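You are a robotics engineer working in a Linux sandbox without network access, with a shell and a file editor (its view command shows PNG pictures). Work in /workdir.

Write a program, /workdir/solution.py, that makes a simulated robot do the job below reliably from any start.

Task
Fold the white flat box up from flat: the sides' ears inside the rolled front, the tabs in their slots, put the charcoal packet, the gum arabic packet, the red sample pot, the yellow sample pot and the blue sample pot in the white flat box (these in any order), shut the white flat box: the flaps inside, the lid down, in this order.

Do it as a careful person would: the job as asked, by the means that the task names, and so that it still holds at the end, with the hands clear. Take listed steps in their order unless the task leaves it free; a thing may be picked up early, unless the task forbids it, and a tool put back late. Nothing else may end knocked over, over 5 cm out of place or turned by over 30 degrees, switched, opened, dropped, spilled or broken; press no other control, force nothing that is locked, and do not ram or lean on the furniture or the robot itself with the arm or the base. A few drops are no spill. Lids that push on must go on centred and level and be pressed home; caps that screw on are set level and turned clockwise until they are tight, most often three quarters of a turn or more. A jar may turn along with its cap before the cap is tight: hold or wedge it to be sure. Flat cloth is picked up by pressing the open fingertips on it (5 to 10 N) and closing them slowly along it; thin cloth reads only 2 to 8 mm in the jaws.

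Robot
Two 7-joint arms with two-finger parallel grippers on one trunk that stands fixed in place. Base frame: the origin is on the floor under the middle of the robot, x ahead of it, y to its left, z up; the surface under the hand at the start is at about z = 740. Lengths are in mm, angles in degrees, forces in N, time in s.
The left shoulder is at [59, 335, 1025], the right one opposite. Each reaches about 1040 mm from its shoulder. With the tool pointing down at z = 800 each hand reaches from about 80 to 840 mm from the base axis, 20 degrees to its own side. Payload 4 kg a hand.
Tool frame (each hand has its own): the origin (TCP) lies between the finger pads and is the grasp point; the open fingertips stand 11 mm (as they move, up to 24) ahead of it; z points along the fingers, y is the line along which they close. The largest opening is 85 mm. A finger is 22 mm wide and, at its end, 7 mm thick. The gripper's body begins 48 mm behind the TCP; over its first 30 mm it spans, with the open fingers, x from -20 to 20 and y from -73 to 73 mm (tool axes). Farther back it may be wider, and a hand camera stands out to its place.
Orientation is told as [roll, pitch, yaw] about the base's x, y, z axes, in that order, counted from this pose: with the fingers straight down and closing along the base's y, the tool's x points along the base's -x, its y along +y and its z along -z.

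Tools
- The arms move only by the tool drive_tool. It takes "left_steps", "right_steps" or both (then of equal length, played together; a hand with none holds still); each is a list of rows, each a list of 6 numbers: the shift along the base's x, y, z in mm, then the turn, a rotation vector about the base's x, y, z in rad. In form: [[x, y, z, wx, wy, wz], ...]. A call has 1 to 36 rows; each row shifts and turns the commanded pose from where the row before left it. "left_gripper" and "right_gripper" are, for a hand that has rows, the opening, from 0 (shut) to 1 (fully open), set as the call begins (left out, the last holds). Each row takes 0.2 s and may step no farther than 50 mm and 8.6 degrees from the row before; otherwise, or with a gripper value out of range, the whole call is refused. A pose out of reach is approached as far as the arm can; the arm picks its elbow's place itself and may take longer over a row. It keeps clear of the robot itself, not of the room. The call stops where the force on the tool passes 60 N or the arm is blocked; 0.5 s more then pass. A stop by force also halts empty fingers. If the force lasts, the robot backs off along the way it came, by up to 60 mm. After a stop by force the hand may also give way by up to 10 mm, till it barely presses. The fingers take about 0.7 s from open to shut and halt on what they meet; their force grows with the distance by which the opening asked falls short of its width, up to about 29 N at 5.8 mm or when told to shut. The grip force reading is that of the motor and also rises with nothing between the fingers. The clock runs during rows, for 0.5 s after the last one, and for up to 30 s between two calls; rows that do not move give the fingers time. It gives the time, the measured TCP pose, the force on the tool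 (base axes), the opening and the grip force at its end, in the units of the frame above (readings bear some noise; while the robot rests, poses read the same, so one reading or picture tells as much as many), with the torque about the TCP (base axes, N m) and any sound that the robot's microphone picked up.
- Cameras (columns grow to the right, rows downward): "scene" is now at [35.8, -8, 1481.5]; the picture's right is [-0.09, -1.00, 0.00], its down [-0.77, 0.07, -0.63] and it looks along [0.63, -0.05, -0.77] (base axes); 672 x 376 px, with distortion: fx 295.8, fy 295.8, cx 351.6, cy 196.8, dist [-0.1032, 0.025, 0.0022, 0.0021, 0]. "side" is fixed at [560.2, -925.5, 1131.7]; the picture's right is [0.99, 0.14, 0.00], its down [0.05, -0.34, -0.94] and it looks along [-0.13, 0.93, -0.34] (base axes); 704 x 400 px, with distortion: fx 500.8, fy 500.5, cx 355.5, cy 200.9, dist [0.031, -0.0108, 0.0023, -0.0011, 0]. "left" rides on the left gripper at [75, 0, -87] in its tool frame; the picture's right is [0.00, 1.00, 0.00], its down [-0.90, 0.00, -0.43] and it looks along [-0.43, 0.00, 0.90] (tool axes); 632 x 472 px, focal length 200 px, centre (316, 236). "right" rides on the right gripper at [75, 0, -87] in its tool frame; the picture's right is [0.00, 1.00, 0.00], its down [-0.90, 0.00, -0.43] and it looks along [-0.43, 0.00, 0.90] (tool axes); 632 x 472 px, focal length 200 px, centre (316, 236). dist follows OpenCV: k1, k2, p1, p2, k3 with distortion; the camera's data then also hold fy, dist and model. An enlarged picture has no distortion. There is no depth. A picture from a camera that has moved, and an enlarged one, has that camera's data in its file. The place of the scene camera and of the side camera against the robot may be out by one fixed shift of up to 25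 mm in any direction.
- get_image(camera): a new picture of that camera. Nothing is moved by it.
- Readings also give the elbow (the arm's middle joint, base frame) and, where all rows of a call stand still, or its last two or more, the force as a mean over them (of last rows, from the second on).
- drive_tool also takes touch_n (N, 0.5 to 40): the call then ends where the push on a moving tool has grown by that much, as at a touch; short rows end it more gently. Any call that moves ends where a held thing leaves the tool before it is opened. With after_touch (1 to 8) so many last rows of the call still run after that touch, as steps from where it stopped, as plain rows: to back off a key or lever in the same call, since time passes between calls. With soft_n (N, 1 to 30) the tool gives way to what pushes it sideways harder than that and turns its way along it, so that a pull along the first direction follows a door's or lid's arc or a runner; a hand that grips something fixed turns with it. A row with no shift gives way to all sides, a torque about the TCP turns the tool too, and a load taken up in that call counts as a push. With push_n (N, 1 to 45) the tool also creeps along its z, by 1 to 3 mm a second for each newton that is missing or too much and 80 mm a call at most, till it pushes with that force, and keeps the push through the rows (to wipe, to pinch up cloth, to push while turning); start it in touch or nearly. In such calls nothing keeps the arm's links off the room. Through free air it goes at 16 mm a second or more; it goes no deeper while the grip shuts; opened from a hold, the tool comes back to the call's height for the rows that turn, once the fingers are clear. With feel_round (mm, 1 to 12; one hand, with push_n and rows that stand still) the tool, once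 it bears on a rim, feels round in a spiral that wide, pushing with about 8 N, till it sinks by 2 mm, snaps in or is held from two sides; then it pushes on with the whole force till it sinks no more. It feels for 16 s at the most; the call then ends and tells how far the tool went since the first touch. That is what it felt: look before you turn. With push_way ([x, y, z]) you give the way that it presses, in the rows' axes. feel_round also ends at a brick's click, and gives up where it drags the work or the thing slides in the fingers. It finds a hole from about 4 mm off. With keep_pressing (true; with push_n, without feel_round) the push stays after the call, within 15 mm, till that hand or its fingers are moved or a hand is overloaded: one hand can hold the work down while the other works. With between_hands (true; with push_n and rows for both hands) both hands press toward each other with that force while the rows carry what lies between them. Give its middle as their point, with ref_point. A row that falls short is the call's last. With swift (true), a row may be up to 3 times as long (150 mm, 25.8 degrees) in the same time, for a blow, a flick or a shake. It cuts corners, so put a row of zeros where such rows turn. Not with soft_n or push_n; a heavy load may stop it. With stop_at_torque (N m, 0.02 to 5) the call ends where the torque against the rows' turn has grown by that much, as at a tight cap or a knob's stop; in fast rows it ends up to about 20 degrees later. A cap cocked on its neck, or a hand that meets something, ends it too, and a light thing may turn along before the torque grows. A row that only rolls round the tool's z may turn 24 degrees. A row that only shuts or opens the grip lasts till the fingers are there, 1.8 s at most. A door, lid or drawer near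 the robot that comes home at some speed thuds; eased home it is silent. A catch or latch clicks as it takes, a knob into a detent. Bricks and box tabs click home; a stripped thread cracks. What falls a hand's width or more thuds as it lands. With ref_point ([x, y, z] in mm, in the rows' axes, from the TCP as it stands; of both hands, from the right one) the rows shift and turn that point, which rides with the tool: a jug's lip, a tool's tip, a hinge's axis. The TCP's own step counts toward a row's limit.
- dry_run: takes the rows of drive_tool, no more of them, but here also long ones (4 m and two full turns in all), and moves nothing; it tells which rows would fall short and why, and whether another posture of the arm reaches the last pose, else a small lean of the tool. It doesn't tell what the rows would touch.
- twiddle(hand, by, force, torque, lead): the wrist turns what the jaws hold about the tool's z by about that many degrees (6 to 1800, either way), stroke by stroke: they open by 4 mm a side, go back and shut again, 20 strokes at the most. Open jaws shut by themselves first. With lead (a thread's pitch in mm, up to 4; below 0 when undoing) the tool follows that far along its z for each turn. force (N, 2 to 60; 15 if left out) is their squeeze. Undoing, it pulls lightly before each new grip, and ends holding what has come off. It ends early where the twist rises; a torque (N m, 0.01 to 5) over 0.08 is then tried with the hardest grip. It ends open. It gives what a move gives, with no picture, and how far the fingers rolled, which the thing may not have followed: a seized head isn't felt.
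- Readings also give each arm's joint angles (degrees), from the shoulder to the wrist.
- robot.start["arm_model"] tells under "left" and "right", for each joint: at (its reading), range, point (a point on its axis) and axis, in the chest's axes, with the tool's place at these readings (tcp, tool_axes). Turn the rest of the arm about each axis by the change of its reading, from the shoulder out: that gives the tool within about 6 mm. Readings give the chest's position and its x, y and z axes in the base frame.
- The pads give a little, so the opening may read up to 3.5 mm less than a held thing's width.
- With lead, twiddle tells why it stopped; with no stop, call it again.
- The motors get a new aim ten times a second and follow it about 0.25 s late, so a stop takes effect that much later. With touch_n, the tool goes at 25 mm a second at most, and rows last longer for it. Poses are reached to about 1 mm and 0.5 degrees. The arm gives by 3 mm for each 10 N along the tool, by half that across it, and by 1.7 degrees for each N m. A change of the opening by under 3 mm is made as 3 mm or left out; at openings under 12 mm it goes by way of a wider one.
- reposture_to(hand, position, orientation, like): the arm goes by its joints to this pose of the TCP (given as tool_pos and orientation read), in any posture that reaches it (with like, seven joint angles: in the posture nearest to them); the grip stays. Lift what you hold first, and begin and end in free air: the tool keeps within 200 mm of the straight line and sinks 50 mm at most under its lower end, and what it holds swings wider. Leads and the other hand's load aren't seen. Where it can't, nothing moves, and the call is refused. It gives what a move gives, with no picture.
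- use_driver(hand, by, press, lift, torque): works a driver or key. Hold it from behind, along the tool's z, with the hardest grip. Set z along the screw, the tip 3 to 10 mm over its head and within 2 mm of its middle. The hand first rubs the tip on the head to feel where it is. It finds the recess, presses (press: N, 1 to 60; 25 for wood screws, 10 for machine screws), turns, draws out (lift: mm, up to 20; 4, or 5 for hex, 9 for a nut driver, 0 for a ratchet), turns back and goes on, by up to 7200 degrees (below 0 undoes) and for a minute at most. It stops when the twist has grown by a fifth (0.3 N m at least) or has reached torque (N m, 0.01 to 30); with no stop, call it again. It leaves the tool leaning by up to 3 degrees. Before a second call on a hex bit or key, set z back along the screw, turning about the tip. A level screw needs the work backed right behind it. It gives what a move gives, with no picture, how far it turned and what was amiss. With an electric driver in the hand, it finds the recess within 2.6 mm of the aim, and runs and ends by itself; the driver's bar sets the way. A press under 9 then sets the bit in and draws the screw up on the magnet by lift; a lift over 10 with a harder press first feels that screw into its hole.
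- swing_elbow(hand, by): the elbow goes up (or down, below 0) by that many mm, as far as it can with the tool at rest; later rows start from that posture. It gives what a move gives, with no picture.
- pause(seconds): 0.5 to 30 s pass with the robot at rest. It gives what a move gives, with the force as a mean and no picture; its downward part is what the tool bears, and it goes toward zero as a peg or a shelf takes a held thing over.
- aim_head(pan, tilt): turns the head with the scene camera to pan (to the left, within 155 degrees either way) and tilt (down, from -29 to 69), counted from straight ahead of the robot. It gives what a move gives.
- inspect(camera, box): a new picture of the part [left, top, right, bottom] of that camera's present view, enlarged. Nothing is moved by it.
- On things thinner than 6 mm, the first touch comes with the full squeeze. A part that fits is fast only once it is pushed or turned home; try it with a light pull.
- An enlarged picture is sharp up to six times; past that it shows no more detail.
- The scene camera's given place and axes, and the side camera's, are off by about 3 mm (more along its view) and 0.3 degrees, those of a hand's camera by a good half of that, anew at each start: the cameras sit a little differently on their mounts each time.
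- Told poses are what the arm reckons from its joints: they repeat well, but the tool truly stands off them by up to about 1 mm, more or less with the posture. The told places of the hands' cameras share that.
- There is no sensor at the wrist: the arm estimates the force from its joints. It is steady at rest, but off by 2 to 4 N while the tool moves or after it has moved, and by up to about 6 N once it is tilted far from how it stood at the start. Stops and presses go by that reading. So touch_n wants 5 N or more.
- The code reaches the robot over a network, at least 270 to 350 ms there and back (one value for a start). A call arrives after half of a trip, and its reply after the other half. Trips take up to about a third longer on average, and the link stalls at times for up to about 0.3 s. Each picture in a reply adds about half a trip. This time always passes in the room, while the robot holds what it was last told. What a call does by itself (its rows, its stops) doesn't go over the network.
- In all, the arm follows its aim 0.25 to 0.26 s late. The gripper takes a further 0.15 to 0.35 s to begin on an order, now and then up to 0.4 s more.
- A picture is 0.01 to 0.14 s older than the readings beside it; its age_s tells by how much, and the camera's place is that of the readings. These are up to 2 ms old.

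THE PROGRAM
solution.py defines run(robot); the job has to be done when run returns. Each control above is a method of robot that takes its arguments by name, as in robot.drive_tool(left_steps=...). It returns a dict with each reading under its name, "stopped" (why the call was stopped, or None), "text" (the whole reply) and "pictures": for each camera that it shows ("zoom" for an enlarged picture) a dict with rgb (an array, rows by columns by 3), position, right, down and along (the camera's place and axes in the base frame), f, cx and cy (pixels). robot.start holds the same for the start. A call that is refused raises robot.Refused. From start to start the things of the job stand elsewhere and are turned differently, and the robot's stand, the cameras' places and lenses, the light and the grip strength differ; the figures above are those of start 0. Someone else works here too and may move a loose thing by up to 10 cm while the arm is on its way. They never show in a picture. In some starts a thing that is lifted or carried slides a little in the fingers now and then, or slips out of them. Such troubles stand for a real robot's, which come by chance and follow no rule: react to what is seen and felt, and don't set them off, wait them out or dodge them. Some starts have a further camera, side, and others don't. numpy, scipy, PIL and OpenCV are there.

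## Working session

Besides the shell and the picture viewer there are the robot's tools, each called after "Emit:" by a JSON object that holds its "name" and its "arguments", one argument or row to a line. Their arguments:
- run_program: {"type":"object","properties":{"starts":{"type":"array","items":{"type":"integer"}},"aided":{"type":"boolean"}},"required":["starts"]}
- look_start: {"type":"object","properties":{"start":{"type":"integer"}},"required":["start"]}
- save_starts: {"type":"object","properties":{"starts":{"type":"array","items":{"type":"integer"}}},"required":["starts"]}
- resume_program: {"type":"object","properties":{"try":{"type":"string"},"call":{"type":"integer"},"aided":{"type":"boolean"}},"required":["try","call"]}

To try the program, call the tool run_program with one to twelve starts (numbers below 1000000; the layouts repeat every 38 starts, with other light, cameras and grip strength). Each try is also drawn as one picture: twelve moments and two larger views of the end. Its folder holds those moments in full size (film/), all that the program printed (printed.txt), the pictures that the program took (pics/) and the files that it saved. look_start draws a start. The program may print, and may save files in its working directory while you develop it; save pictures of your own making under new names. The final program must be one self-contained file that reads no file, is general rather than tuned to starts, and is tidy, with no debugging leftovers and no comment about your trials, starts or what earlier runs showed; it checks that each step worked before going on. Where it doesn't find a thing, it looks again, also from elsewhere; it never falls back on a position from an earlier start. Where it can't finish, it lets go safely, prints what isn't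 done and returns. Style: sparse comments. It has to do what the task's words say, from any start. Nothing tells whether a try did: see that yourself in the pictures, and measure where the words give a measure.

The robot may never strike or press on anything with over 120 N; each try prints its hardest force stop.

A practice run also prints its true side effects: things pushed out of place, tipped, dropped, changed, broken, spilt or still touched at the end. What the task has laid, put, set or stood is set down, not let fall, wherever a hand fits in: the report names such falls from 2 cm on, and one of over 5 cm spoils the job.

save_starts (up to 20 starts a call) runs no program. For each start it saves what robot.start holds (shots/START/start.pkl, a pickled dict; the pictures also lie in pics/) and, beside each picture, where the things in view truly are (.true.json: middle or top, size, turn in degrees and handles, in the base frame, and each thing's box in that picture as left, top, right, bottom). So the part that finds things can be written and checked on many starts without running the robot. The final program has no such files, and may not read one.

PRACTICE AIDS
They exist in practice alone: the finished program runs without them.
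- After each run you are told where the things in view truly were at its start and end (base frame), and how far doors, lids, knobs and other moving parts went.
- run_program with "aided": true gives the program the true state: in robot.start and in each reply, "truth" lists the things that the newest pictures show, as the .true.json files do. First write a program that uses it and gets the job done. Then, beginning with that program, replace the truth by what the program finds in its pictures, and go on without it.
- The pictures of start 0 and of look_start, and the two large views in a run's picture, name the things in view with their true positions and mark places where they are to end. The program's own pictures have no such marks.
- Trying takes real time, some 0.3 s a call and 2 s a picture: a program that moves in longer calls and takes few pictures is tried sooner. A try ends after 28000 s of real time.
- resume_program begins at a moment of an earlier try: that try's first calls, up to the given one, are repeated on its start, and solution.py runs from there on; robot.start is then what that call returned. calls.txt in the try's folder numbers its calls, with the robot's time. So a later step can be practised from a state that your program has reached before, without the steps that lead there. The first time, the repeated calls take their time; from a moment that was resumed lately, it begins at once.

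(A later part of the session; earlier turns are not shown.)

```bash
cd /workdir; cat src/a_base.py src/c_arms.py
```

```text
"""Folds a die-cut mailer box up from flat, packs it and shuts it.

Box frame: origin under the middle of the box's floor, Y toward the rolled
front (the robot's left), X across the box (away from the robot), z up.
"""
import re
from collections import namedtuple

import cv2
import numpy as np
from scipy.optimize import least_squares
from scipy.spatial.transform import Rotation

TABLE = 740.0
CARD = 2.8
UP = np.array([0.0, 0.0, 1.0])
DOWNWARD = np.diag([-1.0, 1.0, -1.0])
HANDS = ('left', 'right')
SHOULDER = {'left': np.array([59.0, 335.0, 1025.0]), 'right': np.array([59.0, -335.0, 1025.0])}
WRIST = 310.0
REACH = 712.0


class Failed(Exception):
    pass


class Blocked(Failed):
    pass


class Slipped(Failed):
    pass


def vec(*values):
    return np.array(values, float)


def sind(angle):
    return np.sin(np.radians(angle))


def cosd(angle):
    return np.cos(np.radians(angle))


def turn(axis, angle):
    return cv2.Rodrigues(np.radians(angle) * np.asarray(axis, float))[0]


def rx(angle):
    return turn((1, 0, 0), angle)


def ry(angle):
    return turn((0, 1, 0), angle)


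def rz(angle):
    return turn(UP, angle)


def lean(toward, angle):
    return turn(np.cross(UP, toward), angle)


def tip_ahead(width):
    """How far the fingertips stand ahead of the TCP at this opening."""
    return np.sqrt(57.15 ** 2 - (width / 2 - 5.6) ** 2) - 33.2


def both_sides(half):
    return half + [(-x, y) for x, y in reversed(half)]


def make_panels():
    """name: (parent, a point of its crease, the way out from the crease, flat outline)."""
    panels = {
        'floor': (None, None, None, both_sides([(89, 76.5), (89, -76.5)])),
        'front': ('floor', (0, 76.5), (0, 1), both_sides([(89, 127.6), (89, 76.5)])),
        'top': ('front', (0, 127.6), (0, 1), both_sides([(86, 134.6), (86, 127.6)])),
        'inner': ('top', (0, 134.6), (0, 1),
                  both_sides([(31, 183), (33, 186), (64, 186), (66, 183), (84.5, 183), (84.5, 134.6)])),
        'back': ('floor', (0, -76.5), (0, -1), both_sides([(89, -76.5), (89, -127.5)])),
        'lid': ('back', (0, -127.5), (0, -1), both_sides([(84.5, -127.5), (84.5, -270.6)])),
        'flap': ('lid', (0, -270.6), (0, -1), both_sides([(80, -270.6), (69, -313)])),
    }
    side = [(89, 73.2), (140.3, 73.2), (140.3, -73.2), (89, -73.2)]
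    ear = [(92, 73.2), (92, 131.2), (129, 131.2), (139, 111), (139, 73.2)]
    wing = [(84.5, -133), (94, -138), (105, -146), (116, -158), (124, -170), (128, -181), (128, -248), (84.5, -264)]
    for name, sx in (('near', -1), ('far', 1)):
        panels[name + ' side'] = ('floor', (sx * 89, 0), (sx, 0), np.array(side) * (sx, 1))
        panels[name + ' wing'] = ('lid', (sx * 84.5, 0), (sx, 0), np.array(wing) * (sx, 1))
        for end, sy in (('front', 1), ('back', -1)):
            panels[f'{name} {end} ear'] = (name + ' side', (0, sy * 73.2), (0, sy), np.array(ear) * (sx, sy))
    return {name: (*rest, np.array(outline, float)) for name, (*rest, outline) in panels.items()}


PANELS = make_panels()

# size and label: length, width (, height); rim: colour round the label; slot: x, y and the
# hand's yaw in the box; pinch: the fingertips' height over the thing's foot
Good = namedtuple('Good', 'hand size label rim slot pinch')
GOODS = {
    'charcoal packet': Good('right', (100, 34, 18), (90, 27), 'black', (-25, 26, 180), 6),
    'gum arabic packet': Good('right', (62, 40, 20), (56, 32), 'green', (44, -32, 90), 7),
    'blue sample pot': Good('left', (41, 41, 31), (23.5, 23.5), 'blue', (-55, -26.5, 180), 17),
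    'red sample pot': Good('left', (41, 41, 31), (23.5, 23.5), 'red', (-6, -26.5, 180), 17),
    'yellow sample pot': Good('left', (41, 41, 31), (23.5, 23.5), 'yellow', (55, 24.5, 180), 21),
}
# Packets come in between the back ears, pots over the middle of the front.
ENTRIES = {'right': [(0, -135, 90), (0, -35, 90)], 'left': [(0, 110, 180), (0, 55, 180)]}
PALETTE = {'card': (1, 1, 1), 'wood': (1, 0.79, 0.5), 'red': (1, 0.25, 0.22), 'yellow': (1, 0.72, 0.14),
           'blue': (0.28, 0.4, 1), 'green': (0.5, 1, 0.64)}
BOARD = 8.0
BOARD_SIZE = {'left': (240, 100), 'right': (240, 120)}


class Frame:
    """An upright frame on the table."""

    def __init__(self, x, y, yaw):
        self.place = vec(x, y, yaw)
        self.origin = vec(x, y, TABLE)
        self.axes = rz(yaw)

    def point(self, x, y, z=0.0):
        return self.origin + self.axes @ vec(x, y, z)

    def local(self, point):
        return (point - self.origin) @ self.axes

    def pose(self, x, y, z, attitude, width=0.0, finger=0):
        """The TCP's pose that puts the fingertips' middle (or one finger's inner edge) at a point."""
        axes = self.axes @ attitude @ DOWNWARD
        return self.point(x, y, z) - axes @ vec(0, finger * width / 2, tip_ahead(width)), axes

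    def tip(self, pose, width=0.0, finger=0):
        return self.local(pose[0] + pose[1] @ vec(0, finger * width / 2, tip_ahead(width)))


class Box(Frame):
    """The box's place and the angles of its creases."""

    def __init__(self, x, y, yaw, angles=None):
        super().__init__(x, y, yaw)
        self.angles = dict(angles or {})

    def bent(self, angles):
        return Box(*self.place, {**self.angles, **angles})

    def placements(self):
        """Each panel's rotation and shift, from flat coordinates on its mid-plane to the base frame."""
        placed = {}
        for name, (parent, crease, out, _) in PANELS.items():
            if parent is None:
                placed[name] = self.axes, self.point(0, 0, CARD / 2)
                continue
            axes, shift = placed[parent]
            bend = turn((out[1], -out[0], 0), self.angles.get(name, 0.0))
            pivot = vec(*crease, 0)
            placed[name] = axes @ bend, shift + axes @ (pivot - bend @ pivot)
        return placed


class Arms:
    """Moves the hands along ways of poses; a pose is the TCP's place and the tool's axes."""

    def __init__(self, robot):
        self.robot = robot
        self.now = robot.start
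        self.clicks = 0
        self.aim = {hand: self.measured(hand) for hand in HANDS}

    def call(self, control, **arguments):
        try:
            reply = getattr(self.robot, control)(**arguments)
        except self.robot.Refused as refusal:
            raise Blocked(f'{control} was refused: {refusal}')
        if 'left_tool_pos' in reply:
            self.now = reply
        self.clicks += ''.join(re.findall(r'heard: .*', reply['text'])).count('click')
        return reply

    def measured(self, hand):
        axes = Rotation.from_euler('xyz', self.now[hand + '_orientation'], degrees=True).as_matrix()
        return np.array(self.now[hand + '_tool_pos'], float), axes @ DOWNWARD

    def force(self, hand):
        return np.array(self.now[hand + '_contact_force'], float)

    def width(self, hand):
        return self.now[hand + '_grip_width']

    def sync(self, hand):
        """Counts later moves from where the hand truly is, which takes its lag out of them."""
        self.aim[hand] = self.measured(hand)

    @staticmethod
    def row(start, end):
        return np.r_[end[0] - start[0], Rotation.from_matrix(end[1] @ start[1].T).as_rotvec()]

    def subdivide(self, ways, step, swing):
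        paths = {hand: [self.aim[hand]] for hand in ways}
        for k in range(max(map(len, ways.values()))):
            legs = {hand: self.row(paths[hand][-1], way[min(k, len(way) - 1)]) for hand, way in ways.items()}
            count = int(np.ceil(max(max(np.linalg.norm(leg[:3]) / step, np.degrees(np.linalg.norm(leg[3:])) / swing, 1)
                                    for leg in legs.values()) - 1e-6))
            for hand, leg in legs.items():
                place, axes = paths[hand][-1]
                paths[hand] += [(place + leg[:3] * part, Rotation.from_rotvec(leg[3:] * part).as_matrix() @ axes)
                                for part in np.arange(1, count + 1) / count]
        return {hand: path[1:] for hand, path in paths.items()}

    def drive(self, ways, grips, step=30, swing=8, wait=0, carrying=False, **options):
        ways = {hand: way if isinstance(way, list) else [way] for hand, way in ways.items()}
        paths = self.subdivide({hand: way + way[-1:] * wait for hand, way in ways.items()}, step, swing)
        options.update({hand + '_gripper': min(grip / 85, 1.0) for hand, grip in grips.items() if grip is not None})
        while any(paths.values()):
            for hand, path in paths.items():
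                poses = [self.aim[hand]] + path[:36]
                options[hand + '_steps'] = [self.row(*pair).round(5).tolist() for pair in zip(poses, poses[1:])]
                self.aim[hand] = poses[-1]
            reply = self.call('drive_tool', **options)
            stop, done = reply['stopped'], 36
            for hand in paths:
                lag = np.linalg.norm(self.measured(hand)[0] - self.aim[hand][0])
                if stop or lag > 14 or 'push_n' in options or f'{hand} hand out of reach' in reply['text']:
                    self.sync(hand)
            if stop and 'left the tool' in stop:
                if carrying:
                    raise Slipped('it slipped out of the fingers')
                row = re.search(r'row (\d+)', stop)
                done = int(row.group(1)) - 1 if row else 36
            elif stop and 'touch_n' in options:
                break
            elif stop:
                raise Blocked(stop)
            paths = self.subdivide({hand: path[done:] for hand, path in paths.items()}, step * 1.01, swing * 1.01)
        return reply

    def go(self, hand, way, grip=None, **options):
        return self.drive({hand: way}, {hand: grip}, **options)

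    def both(self, left, right, grips=(None, None), **options):
        return self.drive({'left': left, 'right': right}, dict(zip(HANDS, grips)), **options)

    def grip(self, hand, width, wait=2):
        return self.go(hand, self.aim[hand], width, wait=wait)

    def raised(self, hand, by):
        place, axes = self.aim[hand]
        return place + UP * by, axes

    def repose(self, hand, pose):
        """Goes to a pose by the joints, with the elbow outward and the wrist far from its stops."""
        place, axes = pose
        outward = 1 if hand == 'left' else -1
        bearing = outward * np.degrees(np.arctan2(*(place - axes[:, 2] * WRIST - SHOULDER[hand])[1::-1]))
        yaw = (outward * np.degrees(np.arctan2(-axes[1, 0], -axes[0, 0])) + 45) % 360 - 45
        orientation = Rotation.from_matrix(axes @ DOWNWARD).as_euler('xyz', degrees=True)
        try:
            self.call('reposture_to', hand=hand, position=place.tolist(), orientation=orientation.tolist(),
                      like=[-bearing - 28, 40, -42, 80, 25, 66, float(np.clip(158 + bearing - yaw, -170, 170))])
        except Blocked:
            self.go(hand, pose, step=45)
        self.sync(hand)

    def balls(self, camera):
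        """Balls (x, y, z, radius) that cover what a camera may see of the arms."""
        covers = []
        for hand in HANDS:
            (place, axes), width = self.measured(hand), self.width(hand)
            parts = [(0, side * (width / 2 + 7), tip_ahead(width) - z, 16) for side in (-1, 1) for z in (8, 24, 40)]
            parts += [(0, side * (0.3 * width + 26), -45, 22) for side in (-1, 1)]
            parts += [(0, y, -68, 24) for y in (-42, 0, 42)]
            if hand != camera:
                parts += [(0, 0, z, 50) for z in range(-100, -330, -35)]
                parts += [(80, 0, -100, 32), (45, 0, -135, 40), (-55, 0, -110, 32)]
                elbow = np.array(self.now[hand + '_elbow'], float)
                links = np.r_[np.linspace(SHOULDER[hand], elbow, 11), np.linspace(elbow, place - axes[:, 2] * WRIST, 9)]
                covers.append(np.c_[links, np.full(len(links), 60)])
            parts = np.array(parts, float)
            covers.append(np.c_[place + parts[:, :3] @ axes.T, parts[:, 3]])
        return np.vstack(covers)
```

```bash
cd /workdir; sed -n 1,360p src/f_job.py
```

```text
HOLDING = {'left': rx(-30) @ rz(180), 'right': rx(30) @ rz(-90)}
SIDES = {'near': -1, 'far': 1}
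LATCHED = {'front': 90, 'top': 82, 'inner': 98, 'near side': 89, 'far side': 89,
           'near front ear': 90, 'far front ear': 90}
WALLS = [((-89, 0), (3, 153)), ((89, 0), (3, 153)), ((0, 73), (178, 10)), ((-60, -74), (58, 5)), ((60, -74), (58, 5))]
CARRY = 70

# thing: its frame, turned as the hand is; along: how far from its middle it is taken
Grasp = namedtuple('Grasp', 'thing along tilt opening')


def loaded(hand, pose, force):
    """The pose to ask for so that the yielding arm presses down at this one with that force."""
    place, axes = pose
    outward = (place - SHOULDER[hand]) * (1, 1, 0)
    return place - force * (0.5 * UP + 0.2 * outward / np.linalg.norm(outward)), axes


def outer_finger(attitude, out):
    """Which finger (+1 or -1 along the tool's y) stands farther along a direction."""
    return np.sign((attitude @ DOWNWARD)[:, 1] @ out)


def on_lid(back, lid, along, off=0.0):
    """Y and z of a point on the lid, or off it toward its inner side, at these crease angles."""
    def way(angle):
        return vec(-cosd(angle), sind(angle))
    return vec(-76.5, CARD / 2) + 51 * way(back) + along * way(back + lid) + off * way(back + lid + 90)


class Job:

    def __init__(self, robot):
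        self.arms = Arms(robot)
        self.sight = Sight(self.arms)
        self.box = None
        self.boards = []
        self.goods = {}
        self.holder = None
        self.carrier = None

    def insist(self, what, attempt, *arguments):
        """Makes up to four attempts at a step, each of which checks its own result."""
        for _ in range(4):
            try:
                if attempt(*arguments):
                    return
            except (Blocked, Slipped) as trouble:
                print(f'{what}: {trouble}')
                if isinstance(trouble, Slipped):
                    self.carrier = None
                self.let_go()
        raise Failed(f'could not {what}')

    def let_go(self):
        """Sets down what is carried, eases the grips and lifts both hands."""
        arms = self.arms
        for hand in HANDS:
            if hand == self.holder:
                continue
            arms.sync(hand)
            if hand == self.carrier:
                self.carrier = None
                arms.go(hand, arms.raised(hand, -150), touch_n=6)
            arms.grip(hand, max(arms.width(hand) + 8, 20))
            arms.go(hand, arms.raised(hand, max(TABLE + 140 - arms.aim[hand][0][2], 10)), step=20)
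            arms.sync(hand)
        self.release()

    # Looking

    def stand_back(self, hand):
        side = 1 if hand == 'left' else -1
        self.arms.go(hand, self.arms.raised(hand, max(TABLE + 230 - self.arms.aim[hand][0][2], 1)), step=45)
        self.arms.repose(hand, (vec(560, side * 260, TABLE + 290), self.arms.aim[hand][1]))

    def look(self, *hands, crease=None, lowest=0):
        """Finds the box anew and, if one is named, the angle of a crease; gives the views."""
        for attempt in range(3):
            views = self.sight.views_of(self.box, HANDS if attempt else hands)
            box, share = self.sight.locate(views, self.box)
            if crease:
                angle = self.sight.angle(views, box, crease, np.arange(lowest, 111, 4.0))
                if angle != box.angles.get(crease, 0.0):
                    box, share = self.sight.locate(views, box.bent({crease: angle}))
            if share > 0.38:
                self.box = box
                return views
            for hand in HANDS:
                if attempt and hand != self.holder:
                    self.stand_back(hand)
        raise Failed('the box is not where it can be seen')

    def has_moved(self):
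        before = self.box
        self.look()
        return np.abs((self.box.place - before.place) * (1, 1, 2)).max() > 9

    def crease(self, name, expected, *hands, lowest=0):
        """Looks at a crease that has just been worked; gives its angle."""
        self.box = self.box.bent({name: expected})
        self.look(*hands, crease=name, lowest=lowest)
        return self.box.angles.get(name, 0.0)

    def survey(self):
        arms, sight = self.arms, self.sight
        arms.call('aim_head', pan=0, tilt=54)
        looks = []
        for yaw, x, z in ((0, 570, 300), (180, 590, 280)):
            for hand, side in zip(HANDS, (1, -1)):
                arms.repose(hand, (vec(x, side * 180, TABLE + z), rz(yaw) @ DOWNWARD))
            arms.both(arms.aim['left'], arms.aim['right'], grips=(0, 0), wait=3)
            sight.overview = sight.view('scene')
            sight.overview.spread(Map((600, 0), (380, 600)))
            box = sight.overview.match(Box(600, 0, 0), range(-60, 61, 4))
            looks.append((sight.views_of(box, HANDS), box))
        self.box = sight.calibrate(looks)
        sight.overview = sight.view('scene')
        sight.find_table(sight.overview, self.box)
        missing = self.find_goods(GOODS)
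        if missing:
            raise Failed('not found: ' + ', '.join(missing))
        for hand in HANDS:
            places = np.array([self.goods[name].place for name, good in GOODS.items() if good.hand == hand])
            along = np.linalg.svd(places[:, :2] - places[:, :2].mean(0))[2][0]
            self.boards.append((Frame(*places[:, :2].mean(0), np.degrees(np.arctan2(*along[::-1]))), BOARD_SIZE[hand]))

    def find_goods(self, names):
        """Looks for these things all over the table, from the head and then the hands; gives those not found."""
        missing = set(names)
        for attempt in range(3):
            for hand, y in (('left', 310), ('right', -390), ('left', 0), ('right', 0)):
                sought = [name for name in missing if GOODS[name].hand == hand]
                if not sought:
                    continue
                middle = vec(np.mean(self.sight.table), self.box.origin[1] + y, TABLE)
                half = np.ptp(self.sight.table) / 2 + 20, 300
                if attempt:
                    self.stand_back(hand)
                if attempt == 2:
                    self.arms.repose(hand, (middle + (-60, 0, 240), rz(180) @ DOWNWARD))
                view = self.sight.view(hand if attempt == 2 else 'scene', middle, half)
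                for name in sought:
                    found = view.label(GOODS[name], middle, half, BOARD)
                    if found:
                        self.goods[name] = found
                        missing.remove(name)
                if attempt == 2:
                    self.stand_back(hand)
        return sorted(missing)

    # Holding and shifting the box

    def hold(self, hand, x, y, preload=None):
        """Pins the card to the table with a closed, leaning hand, drawn against the push that is to come."""
        arms, attitude = self.arms, HOLDING[hand]
        z = 3 + 10 * abs(attitude[2, 0])
        pressing = dict(push_n=36, push_way=[0, 0, -1], keep_pressing=True, wait=2)
        self.release()
        for _ in range(3):
            arms.go(hand, self.box.pose(x, y, 85, attitude), 0, step=45)
            if self.has_moved():
                continue
            arms.go(hand, self.box.pose(x, y, z + 4, attitude))
            arms.sync(hand)
            arms.go(hand, loaded(hand, self.box.pose(x, y, z + 3, attitude), 36), step=6)
            self.holder = hand
            arms.go(hand, arms.aim[hand], **pressing)
            if preload:
                place, axes = arms.aim[hand]
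                arms.go(hand, (place + self.box.axes @ vec(*preload, 0), axes), **pressing)
            if not self.has_moved():
                return
            self.release()
        raise Failed('the box does not stay in its place')

    def release(self):
        if self.holder:
            hand, self.holder = self.holder, None
            place, axes = self.arms.aim[hand]
            self.arms.go(hand, [(place + UP * 25, axes), (place + UP * 85, axes),
                                (place + UP * 40 - axes[:, 2] * 110, axes)])
            self.arms.sync(hand)

    def pinch(self, x, y, attitude, thickness):
        """Takes a standing wall in the left hand."""
        arms = self.arms
        arms.go('left', self.box.pose(x, y, 85, attitude, 40), 40, step=45)
        self.look()
        arms.go('left', [self.box.pose(x, y, z, attitude, 40) for z in (70, 22)])
        arms.go('left', self.box.pose(x, y, 22, attitude, thickness), 0, wait=2)
        return abs(arms.width('left') - thickness) < 2.5

    def unpinch(self):
        self.arms.grip('left', 34)
        self.arms.go('left', self.arms.raised('left', 70))

    def make_room(self, step):
        """Slides the box, by a standing wall, to where the hands can do this step and, if may be, the later ones."""
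        steps = list(NEEDS)[list(NEEDS).index(step):]
        steps, grasp = (steps[:1], (-89, 20, rz(270), CARD)) if step == 'front' else (steps, (0, 73, rz(180), 9.7))
        goods = [(thing, GOODS[name].size[:2]) for name, thing in self.goods.items()]
        room = Room(self.sight.table, self.boards + goods)
        if room.better_place(self.box, steps) is None:
            return True
        self.release()
        self.arms.go('right', (self.box.point(0, -220, 150), self.arms.aim['right'][1]), step=45)
        if not self.pinch(*grasp):
            self.unpinch()
            return False
        place = room.better_place(self.box, steps)
        if place is not None:
            way = [Frame(*between) for between in np.linspace(self.box.place, place, 5)[1:]]
            self.arms.go('left', [frame.pose(*grasp[:2], 22, *grasp[2:]) for frame in way], step=14, swing=3, wait=1)
            self.box = Box(*place, self.box.angles)
        self.unpinch()
        return not self.has_moved()

    # Folding

    def pry(self, hand, at, out, length, force):
        """Lifts a flat panel by pushing on its edge; gives how far the edge lies from where it was seen."""
        arms = self.arms
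        inward = -self.box.axes @ out
        for more in (0, 2, 4):
            pushing = dict(push_way=inward.tolist(), push_n=force + more)
            arms.go(hand, at(length + 9, 8))
            arms.sync(hand)
            arms.go(hand, at(length + 6, -1.5), step=5)
            arms.go(hand, at(length - 7, -1.5), step=4.5, wait=2, **pushing)
            place, axes = arms.aim[hand]
            arms.go(hand, [(place + inward * (length - np.sqrt(length ** 2 - z ** 2)) + UP * (z + 2), axes)
                           for z in np.arange(0, 0.66 * length, 2.2)], **pushing)
            bearing = -arms.force(hand) @ inward
            arms.go(hand, at(length + 10, arms.aim[hand][0][2] - at(length, 0)[0][2]), step=12)
            arms.sync(hand)
            if bearing > 4.5:
                return (at(length, 0)[0] - place) @ inward
        return 0.0

    def fold(self, hand, name, along, length, yaw, to, radius, press=0, width=60, force=14):
        """Swings a panel over with the outer finger; with press, flat down, so that it stays upright afterwards."""
        arms = self.arms
        out = vec(*PANELS[name][2], 0)
        crease = vec(*PANELS[name][1], 0) + along * np.abs(out[[1, 0, 2]])
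        attitude = lean(out, 5.5) @ rz(yaw)

        def at(r, z):
            return self.box.pose(*crease + out * r + UP * z, attitude, width, outer_finger(attitude, out))

        def arc(angle):
            return at(radius * cosd(angle) - 1.6 * sind(angle), 1.4 + radius * sind(angle) + 1.1 * cosd(angle))

        arms.go(hand, at(length + 10, 85), width, step=45)
        if self.box.angles.get(name, 0) < 15:
            crease += out * self.pry(hand, at, out, length, force)
        way = [at(length + 8, 2), at(length - 5, 2)]
        way += [at(length * cosd(a) - 7, length * sind(a) - 5) for a in (15, 25, 35, 45)]
        way += [at(length * cosd(60) - 5, length * sind(60) - 10), at(length * cosd(75) - 3, radius)]
        way += [arc(a) for a in np.linspace(90, to, int((to - 90) / 15) + 2)]
        if press:
            way += [loaded(hand, arc(a), f) for a, f in ((145, 15), (155, 20), (161, press))]
        arms.go(hand, way, step=10, wait=2)
        way = [arc(a) for a in np.arange(to + (15 if press else -20), 85, -25)]
        arms.go(hand, way + [at(6 if press else 24, radius + 8), at(8 if press else 30, length + 35)], step=20)

    def raise_side(self, side):
        sx = SIDES[side]
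        self.arms.repose('left', self.box.pose(sx * 110, 130, 120, rz(270)))
        self.hold('right', 0, -48, (5 * sx, 0))
        self.fold('left', side + ' side', 28, 51.3, 270, 132, 38, press=27)
        self.box = self.box.bent({side + ' front ear': -35, side + ' back ear': -35})
        if self.crease(side + ' side', 82, 'left') > 72:
            return True
        self.box = self.box.bent({side + ' front ear': 0, side + ' back ear': 0})
        return False

    def tuck_ear(self, hand, side, end):
        """Sweeps an ear in with one finger and squeezes it against its side, so that it stays square."""
        arms, sx, sy = self.arms, SIDES[side], 1 if end == 'front' else -1
        attitude = rz(-90 * sy)
        finger = -outer_finger(attitude, vec(sx, 0, 0))

        def at(x, y, z=22, width=34):
            return self.box.pose(sx * x, sy * y, z, attitude, width, finger)

        def arc(angle, z=22):
            normal = vec(cosd(angle), sind(angle))
            x, y = vec(97, 73.2) + 36 * vec(-sind(angle), cosd(angle)) + (np.abs(normal) @ (8, 11) + 1.4) * normal
            return at(x, y, z)

        arms.go(hand, arc(-70, 85), 34, step=45)
        arms.go(hand, arc(-70))
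        arms.go(hand, [arc(a) for a in range(-50, 71, 20)] + [at(68, 40)], step=16)
        arms.go(hand, at(71, 40, width=20), 20, wait=2)
        arms.go(hand, [at(70, 60, width=20), at(69, 100, width=20), at(69, 100, 85, 20)], step=20)
        return self.crease(f'{side} {end} ear', 86, hand, lowest=-60) > 64

    def tuck_front_ear(self, side):
        if not self.holder:
            self.hold('right', 0, -48)
        return self.tuck_ear('left', side, 'front')

    def tuck_back_ear(self, side):
        if abs(self.arms.width('left') - 9.7) > 2.5 and not self.pinch(0, 73, rz(180), 9.7):
            self.unpinch()
            return False
        self.look()
        return self.tuck_ear('right', side, 'back')

    def crease_top(self):
        """Bends the front's outer part up beforehand, so that it leads into the box when the front is raised."""
        arms, out = self.arms, vec(0, 1, 0)
        self.release()
        arms.repose('left', self.box.pose(70, 220, 110, rz(180)))
        if self.box.angles.get('top', 0) < 25:
            self.hold('right', -12, 100, (0, 3))
            self.fold('left', 'top', 70, 55.4, 180, 90, 38, width=48, force=10)
            self.box = self.box.bent({'top': 35})
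        arms.go('left', self.box.pose(20, 210, 90, lean(out, 20) @ rz(180)), 0)
        self.hold('right', 0, -36)

        def at(y, z, slant):
            return self.box.pose(0, y, z, lean(out, slant) @ rz(180))

        def arc(angle, slant, gap=8):
            return at(128.5 + 40 * cosd(angle) + gap * sind(angle), 2.5 + 40 * sind(angle) - 1.4 * cosd(angle), slant)

        arms.go('left', [at(205, 50, 20), at(195, 18, 20)], 0)
        arms.go('left', [at(165, 22, 20), arc(80, 20), arc(100, 20), arc(120, 16), arc(134, 12)], step=14, wait=1)
        arms.go('left', [arc(110, 10, 11), arc(75, 10, 15), at(165, 80, 10)], step=20)
        return self.crease('top', 64, 'left') > 52

    def roll_front(self):
        """Raises the front and squeezes its inner wall down over the ears till the tabs click into their slots."""
        arms, out = self.arms, vec(0, 1, 0)
        again = self.box.angles.get('front', 0) >= 14
        if not self.holder:
            self.hold('right', 0, -36)

        def at(y, z, slant, width=85, finger=-1):
            return self.box.pose(0, y, z, lean(out, slant) @ rz(180), width, finger)

        def arc(angle, r, slant, width=85):
            return at(76.5 + r * cosd(angle) - sind(angle), 1.4 + r * sind(angle) - 1.4 * cosd(angle), slant, width)

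        def by_top(angle, slant):
            return at(79 + 52.5 * cosd(angle) + 27 * sind(slant), 52.5 * sind(angle) + 27 * cosd(slant), slant, 0, 0)

        if again:
            arms.go('left', [at(170, 130, 8), at(165, 60, 20)], 85)
        else:
            arms.go('left', at(138, 75, 4, 54, 0), 54, wait=1)
            arms.go('left', at(131.5, 30, 4, 54, 0))
            arms.go('left', at(131.5, 27, 4, 0, 0), 0, wait=3)
            if arms.width('left') < 1.5:
                arms.go('left', at(138, 90, 4, 0, 0))
                return False
```

```bash
cd /workdir; sed -n 360,645p src/f_job.py
```

```text
                return False
            arms.go('left', [by_top(angle, 4 - 0.47 * angle) for angle in (10, 20, 30, 42, 52, 63)], step=8)
            arms.go('left', [arms.aim['left']] * 2 + [at(118, 68, 4, 85, 0), at(112, 58, 25, 85, 0)], 85, step=10)
        self.box = self.box.bent({'front': 30})
        arms.go('left', [at(134, 26, 44), at(122, 18, 45), arc(33, 45, 45), arc(46, 44, 45), arc(60, 43, 47),
                         arc(76, 41, 52), arc(88, 38, 52)], step=10)
        self.box = self.box.bent({'front': 50})
        for angle, r, slant, width in ((88, 38, 48, 42), (88, 38, 25, 38), (88, 34, 8, 31), (89, 28, 0, 31),
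                                       (90, 16, 0, 31), (90, 4, 0, 31)):
            arms.go('left', arc(angle, r, slant, width), width, step=6, swing=4, wait=1)
        clicks = arms.clicks
        # Drawing up while squeezing takes the tabs' load off the floor as they slide to their slots.
        for z in (9, 13, 16, 17, 18, 20, 20):
            arms.go('left', at(78, z, 0, np.clip(arms.width('left') - 4, 10, 24)), 0, wait=2)
            squeezed = arms.width('left') < 11
            if squeezed:
                break
        arms.go('left', at(78, 10, 0, arms.width('left')))
        if squeezed:
            self.press_roll()
        arms.grip('left', 34, wait=3)
        arms.go('left', at(73, 110, 0, 34, 0))
        self.box = self.box.bent(LATCHED if squeezed else {'top': 55, 'inner': 45})
        if self.crease('front', 90 if squeezed else 52, 'left') > 80:
            return squeezed and (again or arms.clicks >= clicks + 2)
        self.box = self.box.bent({'top': 55, 'inner': 45})
        return False

    def press_roll(self):
        """Presses the pinched roll down beside the left hand, which then eases its grip so that the tabs can sink."""
        arms, attitude = self.arms, ry(-25) @ rx(25) @ rz(-90)
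        for width in (14, 0):
            arms.grip('left', width, wait=3)
        self.release()
        arms.go('right', [self.box.pose(-70, y, z, attitude) for y, z in ((0, 110), (78, 85), (78, 66))])
        arms.sync('right')
        arms.go('right', loaded('right', self.box.pose(-70, 78, 61, attitude), 36), step=5)
        arms.go('right', arms.aim['right'], wait=4, push_n=42, push_way=[0, 0, -1], keep_pressing=True)
        for width in (13, 0):
            arms.grip('left', width, wait=4)
        arms.sync('right')
        arms.go('right', [self.box.pose(-70, 75, 95, attitude), self.box.pose(-60, -40, 130, HOLDING['right'])])
        arms.sync('right')

    def fold_box(self):
        arms = self.arms
        arms.repose('right', self.box.pose(0, -110, 130, HOLDING['right']))
        self.insist('raise the near side', self.raise_side, 'near')
        self.insist('shift the box', self.make_room, 'front')
        self.insist('raise the far side', self.raise_side, 'far')
        for side in ('far', 'near'):
            self.insist(f'turn the {side} front ear in', self.tuck_front_ear, side)
        self.insist('bend the top of the front', self.crease_top)
        self.insist('roll the front and click its tabs home', self.roll_front)
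        self.release()
        self.insist('shift the box', self.make_room, 'back ears')
        arms.repose('right', self.box.pose(40, -200, 130, rz(90)))
        for side in ('far', 'near'):
            self.insist(f'turn the {side} back ear in', self.tuck_back_ear, side)
        self.unpinch()

    # Packing

    def in_box(self, name):
        return (np.abs(self.box.local(self.goods[name].origin)[:2]) < (89, 76)).all()

    def grasp(self, name):
        """Across a packet or round a pot, where the fingers have most room; leaning if it is far out."""
        good, thing = GOODS[name], self.goods[name]
        length, width, _ = good.size
        outward = (thing.origin - SHOULDER[good.hand]) * (1, 1, 0)
        distance = np.linalg.norm(outward)
        slant = np.degrees(np.arcsin(np.clip((distance - 685) / WRIST, 0, 0.45)))
        bearing = 180 + np.degrees(np.arctan2(outward[1], outward[0]))
        obstacles = [(Frame(*self.box.point(*xy)[:2], self.box.place[2]), size) for xy, size in WALLS]
        # The thick part of a finger passes over what is low.
        obstacles += [(other, np.array(GOODS[key].size[:2]) - 18 * (GOODS[key].size[2] < good.pinch + 5))
                      for key, other in self.goods.items() if key != name]
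        room = Room(self.sight.table, obstacles)

        def gap(yaw, along):
            pads = [(along + x, y * width / 2) for x in (-11, 0, 11) for y in (-1, 1)]
            return min(room.clearance(room.carried(vec(*thing.place[:2], yaw)[None], pads)).min(), 27)

        if length == width:
            choices = [(bearing + by, 0, abs(by) * (0.02 + 0.05 * slant)) for by in range(-85, 86, 5)]
        else:
            choices = [((thing.place[2] - 70) % 180 + 70, along, 0.2 * abs(along))
                       for along in np.linspace(-1, 1, 9) * (length / 2 - 14)]
        yaw, along, _ = max(choices, key=lambda choice: gap(*choice[:2]) - choice[2])
        return Grasp(Frame(*thing.place[:2], yaw), along, lean(-outward @ rz(yaw) / distance, slant),
                     width + np.clip(2 * gap(yaw, along) - 32, 7, 22))

    @staticmethod
    def over(name, grasp, z):
        return grasp.thing.pose(grasp.along, 0, z, grasp.tilt, GOODS[name].size[1])

    def sight_good(self, name, grasp):
        """Finds a thing anew with the hand's camera right above it; gives how far it is from where it was thought."""
        good, before = GOODS[name], self.goods[name]
        self.arms.go(good.hand, self.over(name, grasp._replace(along=75), 100), grasp.opening, step=45, wait=1)
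        found = self.sight.view(good.hand).label(good, before.origin, 80, CARD)
        if not found:
            return np.inf
        self.goods[name] = found
        return np.linalg.norm(found.origin - before.origin)

    def footing(self, name):
        """The height of a thing's foot, from the parallax just before the grasp; None if it is no longer there."""
        good, thing = GOODS[name], self.goods[name]
        view = self.sight.view(good.hand)
        found = view.label(good, thing.origin, 70, CARD)
        if not found:
            return CARD if self.in_box(name) else None
        slope = (found.origin - view.eye)[:2] / (TABLE + CARD + good.size[2] - view.eye[2])
        misses = {foot: np.linalg.norm((found.origin - thing.origin)[:2] + slope * (foot - CARD))
                  for foot in (np.arange(CARD, 26, 4) if self.in_box(name) else (0.0, BOARD))}
        foot = min(misses, key=misses.get)
        turned = abs(sind(found.place[2] - thing.place[2])) * (good.size[0] - good.size[1])
        return foot if misses[foot] + turned < 6 else None

    def find_fallen(self, name):
        """The middle and the axis of a pot that lies any way up, seen from four places round it."""
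        middle = self.box.point(0, 60)
        for spread in (60, 35):
            views = []
            for x, y in both_sides([(spread, spread), (spread, -spread)]):
                self.arms.go('left', Frame(*middle[:2], 180).pose(x + 10, y, 100, np.eye(3)), 85, step=45, wait=1)
                views.append(self.sight.view('left'))
                views[-1].spread(Map(middle, 280, 1.25))
            found = fit_pot(views, GOODS[name].rim)
            if not found:
                raise Failed(f'the {name} is not found')
            middle = found[0]
        return found

    def stand_up(self, name):
        """Takes a pot that has fallen over and tips it back onto its foot, on the open lid."""
        arms, width = self.arms, GOODS[name].size[1]
        arms.repose('right', (vec(420, -480, TABLE + 250), arms.aim['right'][1]))
        middle, axis = self.find_fallen(name)
        x, y, z = self.box.local(middle)
        if abs(x) < 89 and abs(y) < 70:
            x = np.clip(x, -54, 54)
        # The camera goes on the cap's side, so that it comes to be on top.
        yaw = 180 + np.degrees(np.arctan2(axis[1], axis[0]))
        lying = Grasp(Frame(*self.box.point(x, y)[:2], yaw), 0, np.eye(3), width + 7)
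        arms.repose('left', self.over(name, lying, 110))
        arms.go('left', self.over(name, lying, 62), lying.opening, wait=1)
        arms.sync('left')
        arms.go('left', self.over(name, lying, max(z - 8, 10)), step=5, touch_n=16)
        arms.grip('left', 0, wait=3)
        if abs(arms.width('left') - width) > 6:
            raise Blocked('the fallen pot was not got')
        self.carrier = 'left'
        arms.go('left', self.over(name, lying, 130), step=25, carrying=True)
        spot = Frame(*self.box.point(np.clip(570 - self.box.origin[0], -50, 70), -175)[:2], self.box.place[2] + 180)
        standing = lying._replace(thing=spot, tilt=ry(min(np.degrees(np.arccos(axis[2])), 60)))
        arms.repose('left', self.over(name, lying._replace(thing=spot), 130))
        arms.go('left', [self.over(name, standing, z) for z in (90, 45)], wait=1, carrying=True)
        arms.sync('left')
        arms.go('left', self.over(name, standing, 5), step=5, touch_n=6, carrying=True)
        self.carrier = None
        arms.grip('left', 70, wait=3)
        place, axes = arms.aim['left']
        arms.go('left', [(place + UP * 25 - axes[:, 2] * 35, axes), self.over(name, lying._replace(thing=spot), 110)])
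        self.goods[name] = spot

    def approach(self, name):
        """Brings the open hand close over a thing, wherever it has got to; gives the grasp and the thing's footing."""
        arms, good = self.arms, GOODS[name]
        is_pot, unseen, doubted = good.size[0] == good.size[1], 0, False
        for _ in range(7):
            shift = self.sight_good(name, self.grasp(name))
            if shift == np.inf:
                unseen += 1
                missing = self.find_goods([name])
                if is_pot and (missing or unseen > 1):
                    self.stand_up(name)
                elif missing:
                    raise Failed(f'the {name} is not found')
            if shift > 20:
                continue
            grasp = self.grasp(name)
            arms.go(good.hand, [self.over(name, grasp, z) for z in (85, 62)], grasp.opening, wait=1)
            foot = self.footing(name)
            if foot is not None:
                return grasp, foot
            if doubted and shift < 3:
                return grasp, 0.0  # It has not moved, so it leans on something.
            doubted = True
            arms.go(good.hand, self.over(name, grasp, 100))
        raise Failed(f'the {name} is not seen from close by')

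    def pick(self, name):
        """Grips a thing; gives the grasp and the fingertips' height over its foot, or None if it was not got."""
        arms, good = self.arms, GOODS[name]
        hand, (_, width, height) = good.hand, good.size
        grasp, foot = self.approach(name)
        arms.sync(hand)
        # Close to a wall, the finger has to wedge its way in.
        arms.go(hand, self.over(name, grasp, foot + good.pinch), step=5, touch_n=8 if grasp.opening > width + 8 else 16)
        pinch = grasp.thing.tip(arms.measured(hand), width)[2] - foot
        if pinch < height - 6:
            arms.grip(hand, 0, wait=3)
            if abs(arms.width(hand) - width) < 3.5:
                self.carrier = hand
                return grasp, pinch
            arms.grip(hand, grasp.opening)
        arms.go(hand, self.over(name, grasp, 100))
        return None

    def pack(self, name):
        arms, good = self.arms, GOODS[name]
        hand, width = good.hand, good.size[1]
        self.look()
        picked = self.pick(name)
        if not picked:
            return False
        grasp, pinch = picked

        def held_at(x, y, yaw):
            return Grasp(Frame(*self.box.point(x, y)[:2], (yaw + self.box.place[2] - 70) % 180 + 70), grasp.along,
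                         ry(-np.degrees(np.arcsin(grasp.tilt[2, 0]))), width + 5)

        slot, start = held_at(*good.slot), self.box.local(grasp.thing.origin)[1]
        entry = [held_at(*point) for point in ENTRIES[hand] if start / point[1] > 1]
        way = [self.over(name, where, CARRY + pinch) for where in (grasp, *entry, slot)]
        arms.go(hand, way[0], step=25, carrying=True)
        arms.go(hand, way[1:], step=45, wait=1, carrying=True)
        arms.sync(hand)
        arms.go(hand, self.over(name, slot, 2 + pinch), step=5, wait=1, touch_n=8, carrying=True)
        if slot.thing.tip(arms.measured(hand), width)[2] > 17 + pinch:
            arms.go(hand, way[::-1], carrying=True)
            raise Blocked('it does not go down into its place')
        self.carrier = None
        arms.grip(hand, slot.opening)
        arms.go(hand, self.over(name, slot, 100), step=20)
        self.goods[name] = slot.thing
        return self.sight_good(name, slot) < 6

    def pack_box(self):
        arms = self.arms
        self.insist('shift the box', self.make_room, 'packing')
        arms.repose('left', self.box.pose(0, 280, 150, rz(180)))
        arms.repose('right', self.box.pose(0, -150, 150, rz(90)))
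        for hand, y in (('right', -280), ('left', 180)):
            for name, good in GOODS.items():
                if good.hand == hand:
                    self.insist(f'put the {name} in the box', self.pack, name)
            arms.repose(hand, self.box.pose(20, y, 150, rz(180)))
        self.goods.clear()

    # Shutting

    def bend_lid_part(self, name, to, least):
        """Folds a wing or the flap of the lid up; one that is pressed flat stays upright."""
        out = PANELS[name][2]
        along, length, yaw = (25, 42.4, 180) if name == 'flap' else (-222, 43.5, 90)
        press = 16 if to > 120 else 0
        self.arms.go('left', self.box.pose(0, -60, 120, HOLDING['left']), 0, step=45)
        self.arms.repose('right', self.box.pose(100 * out[0], -250 + 70 * out[1], 120, rz(yaw)))
        self.hold('left', 0, -175, (5 * out[0], 5 * out[1]))
        self.fold('right', name, along, length, yaw, to, 32, press)
        self.release()
        return self.crease(name, 92 if press else 50, 'right') > least

    def lift_lid(self):
        """Raises the lid's end by its flap, so that a finger can get under it."""
        arms = self.arms

        def by_flap(back, lid, slant):
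            y, z = on_lid(back, lid, 143.1) + 17 * vec(sind(slant), cosd(slant))
            return self.box.pose(20, y, z, rx(-slant) @ rz(180))

        arms.go('right', [self.box.pose(20, -270, z, rz(180), 40) for z in (80, 20)], 40)
        arms.go('right', by_flap(0, 0, 0), 0, wait=2)
        if arms.width('right') < 1.5:
            raise Blocked('the flap was not got')
        arms.go('right', [by_flap(8, 4, 5), by_flap(20, 8, 12), by_flap(34, 11, 22), by_flap(47, 13, 32)], step=14)
        place, axes = arms.aim['right']
        arms.go('right', [(place, axes)] * 3 + [(place - axes[:, 2] * 30 + UP * 10, axes)], 85)
        self.box = self.box.bent({'flap': 77})

    def shut_lid(self):
        """The left hand pins the front and funnels the flap in; the right swings the lid and tucks the near wing."""
```

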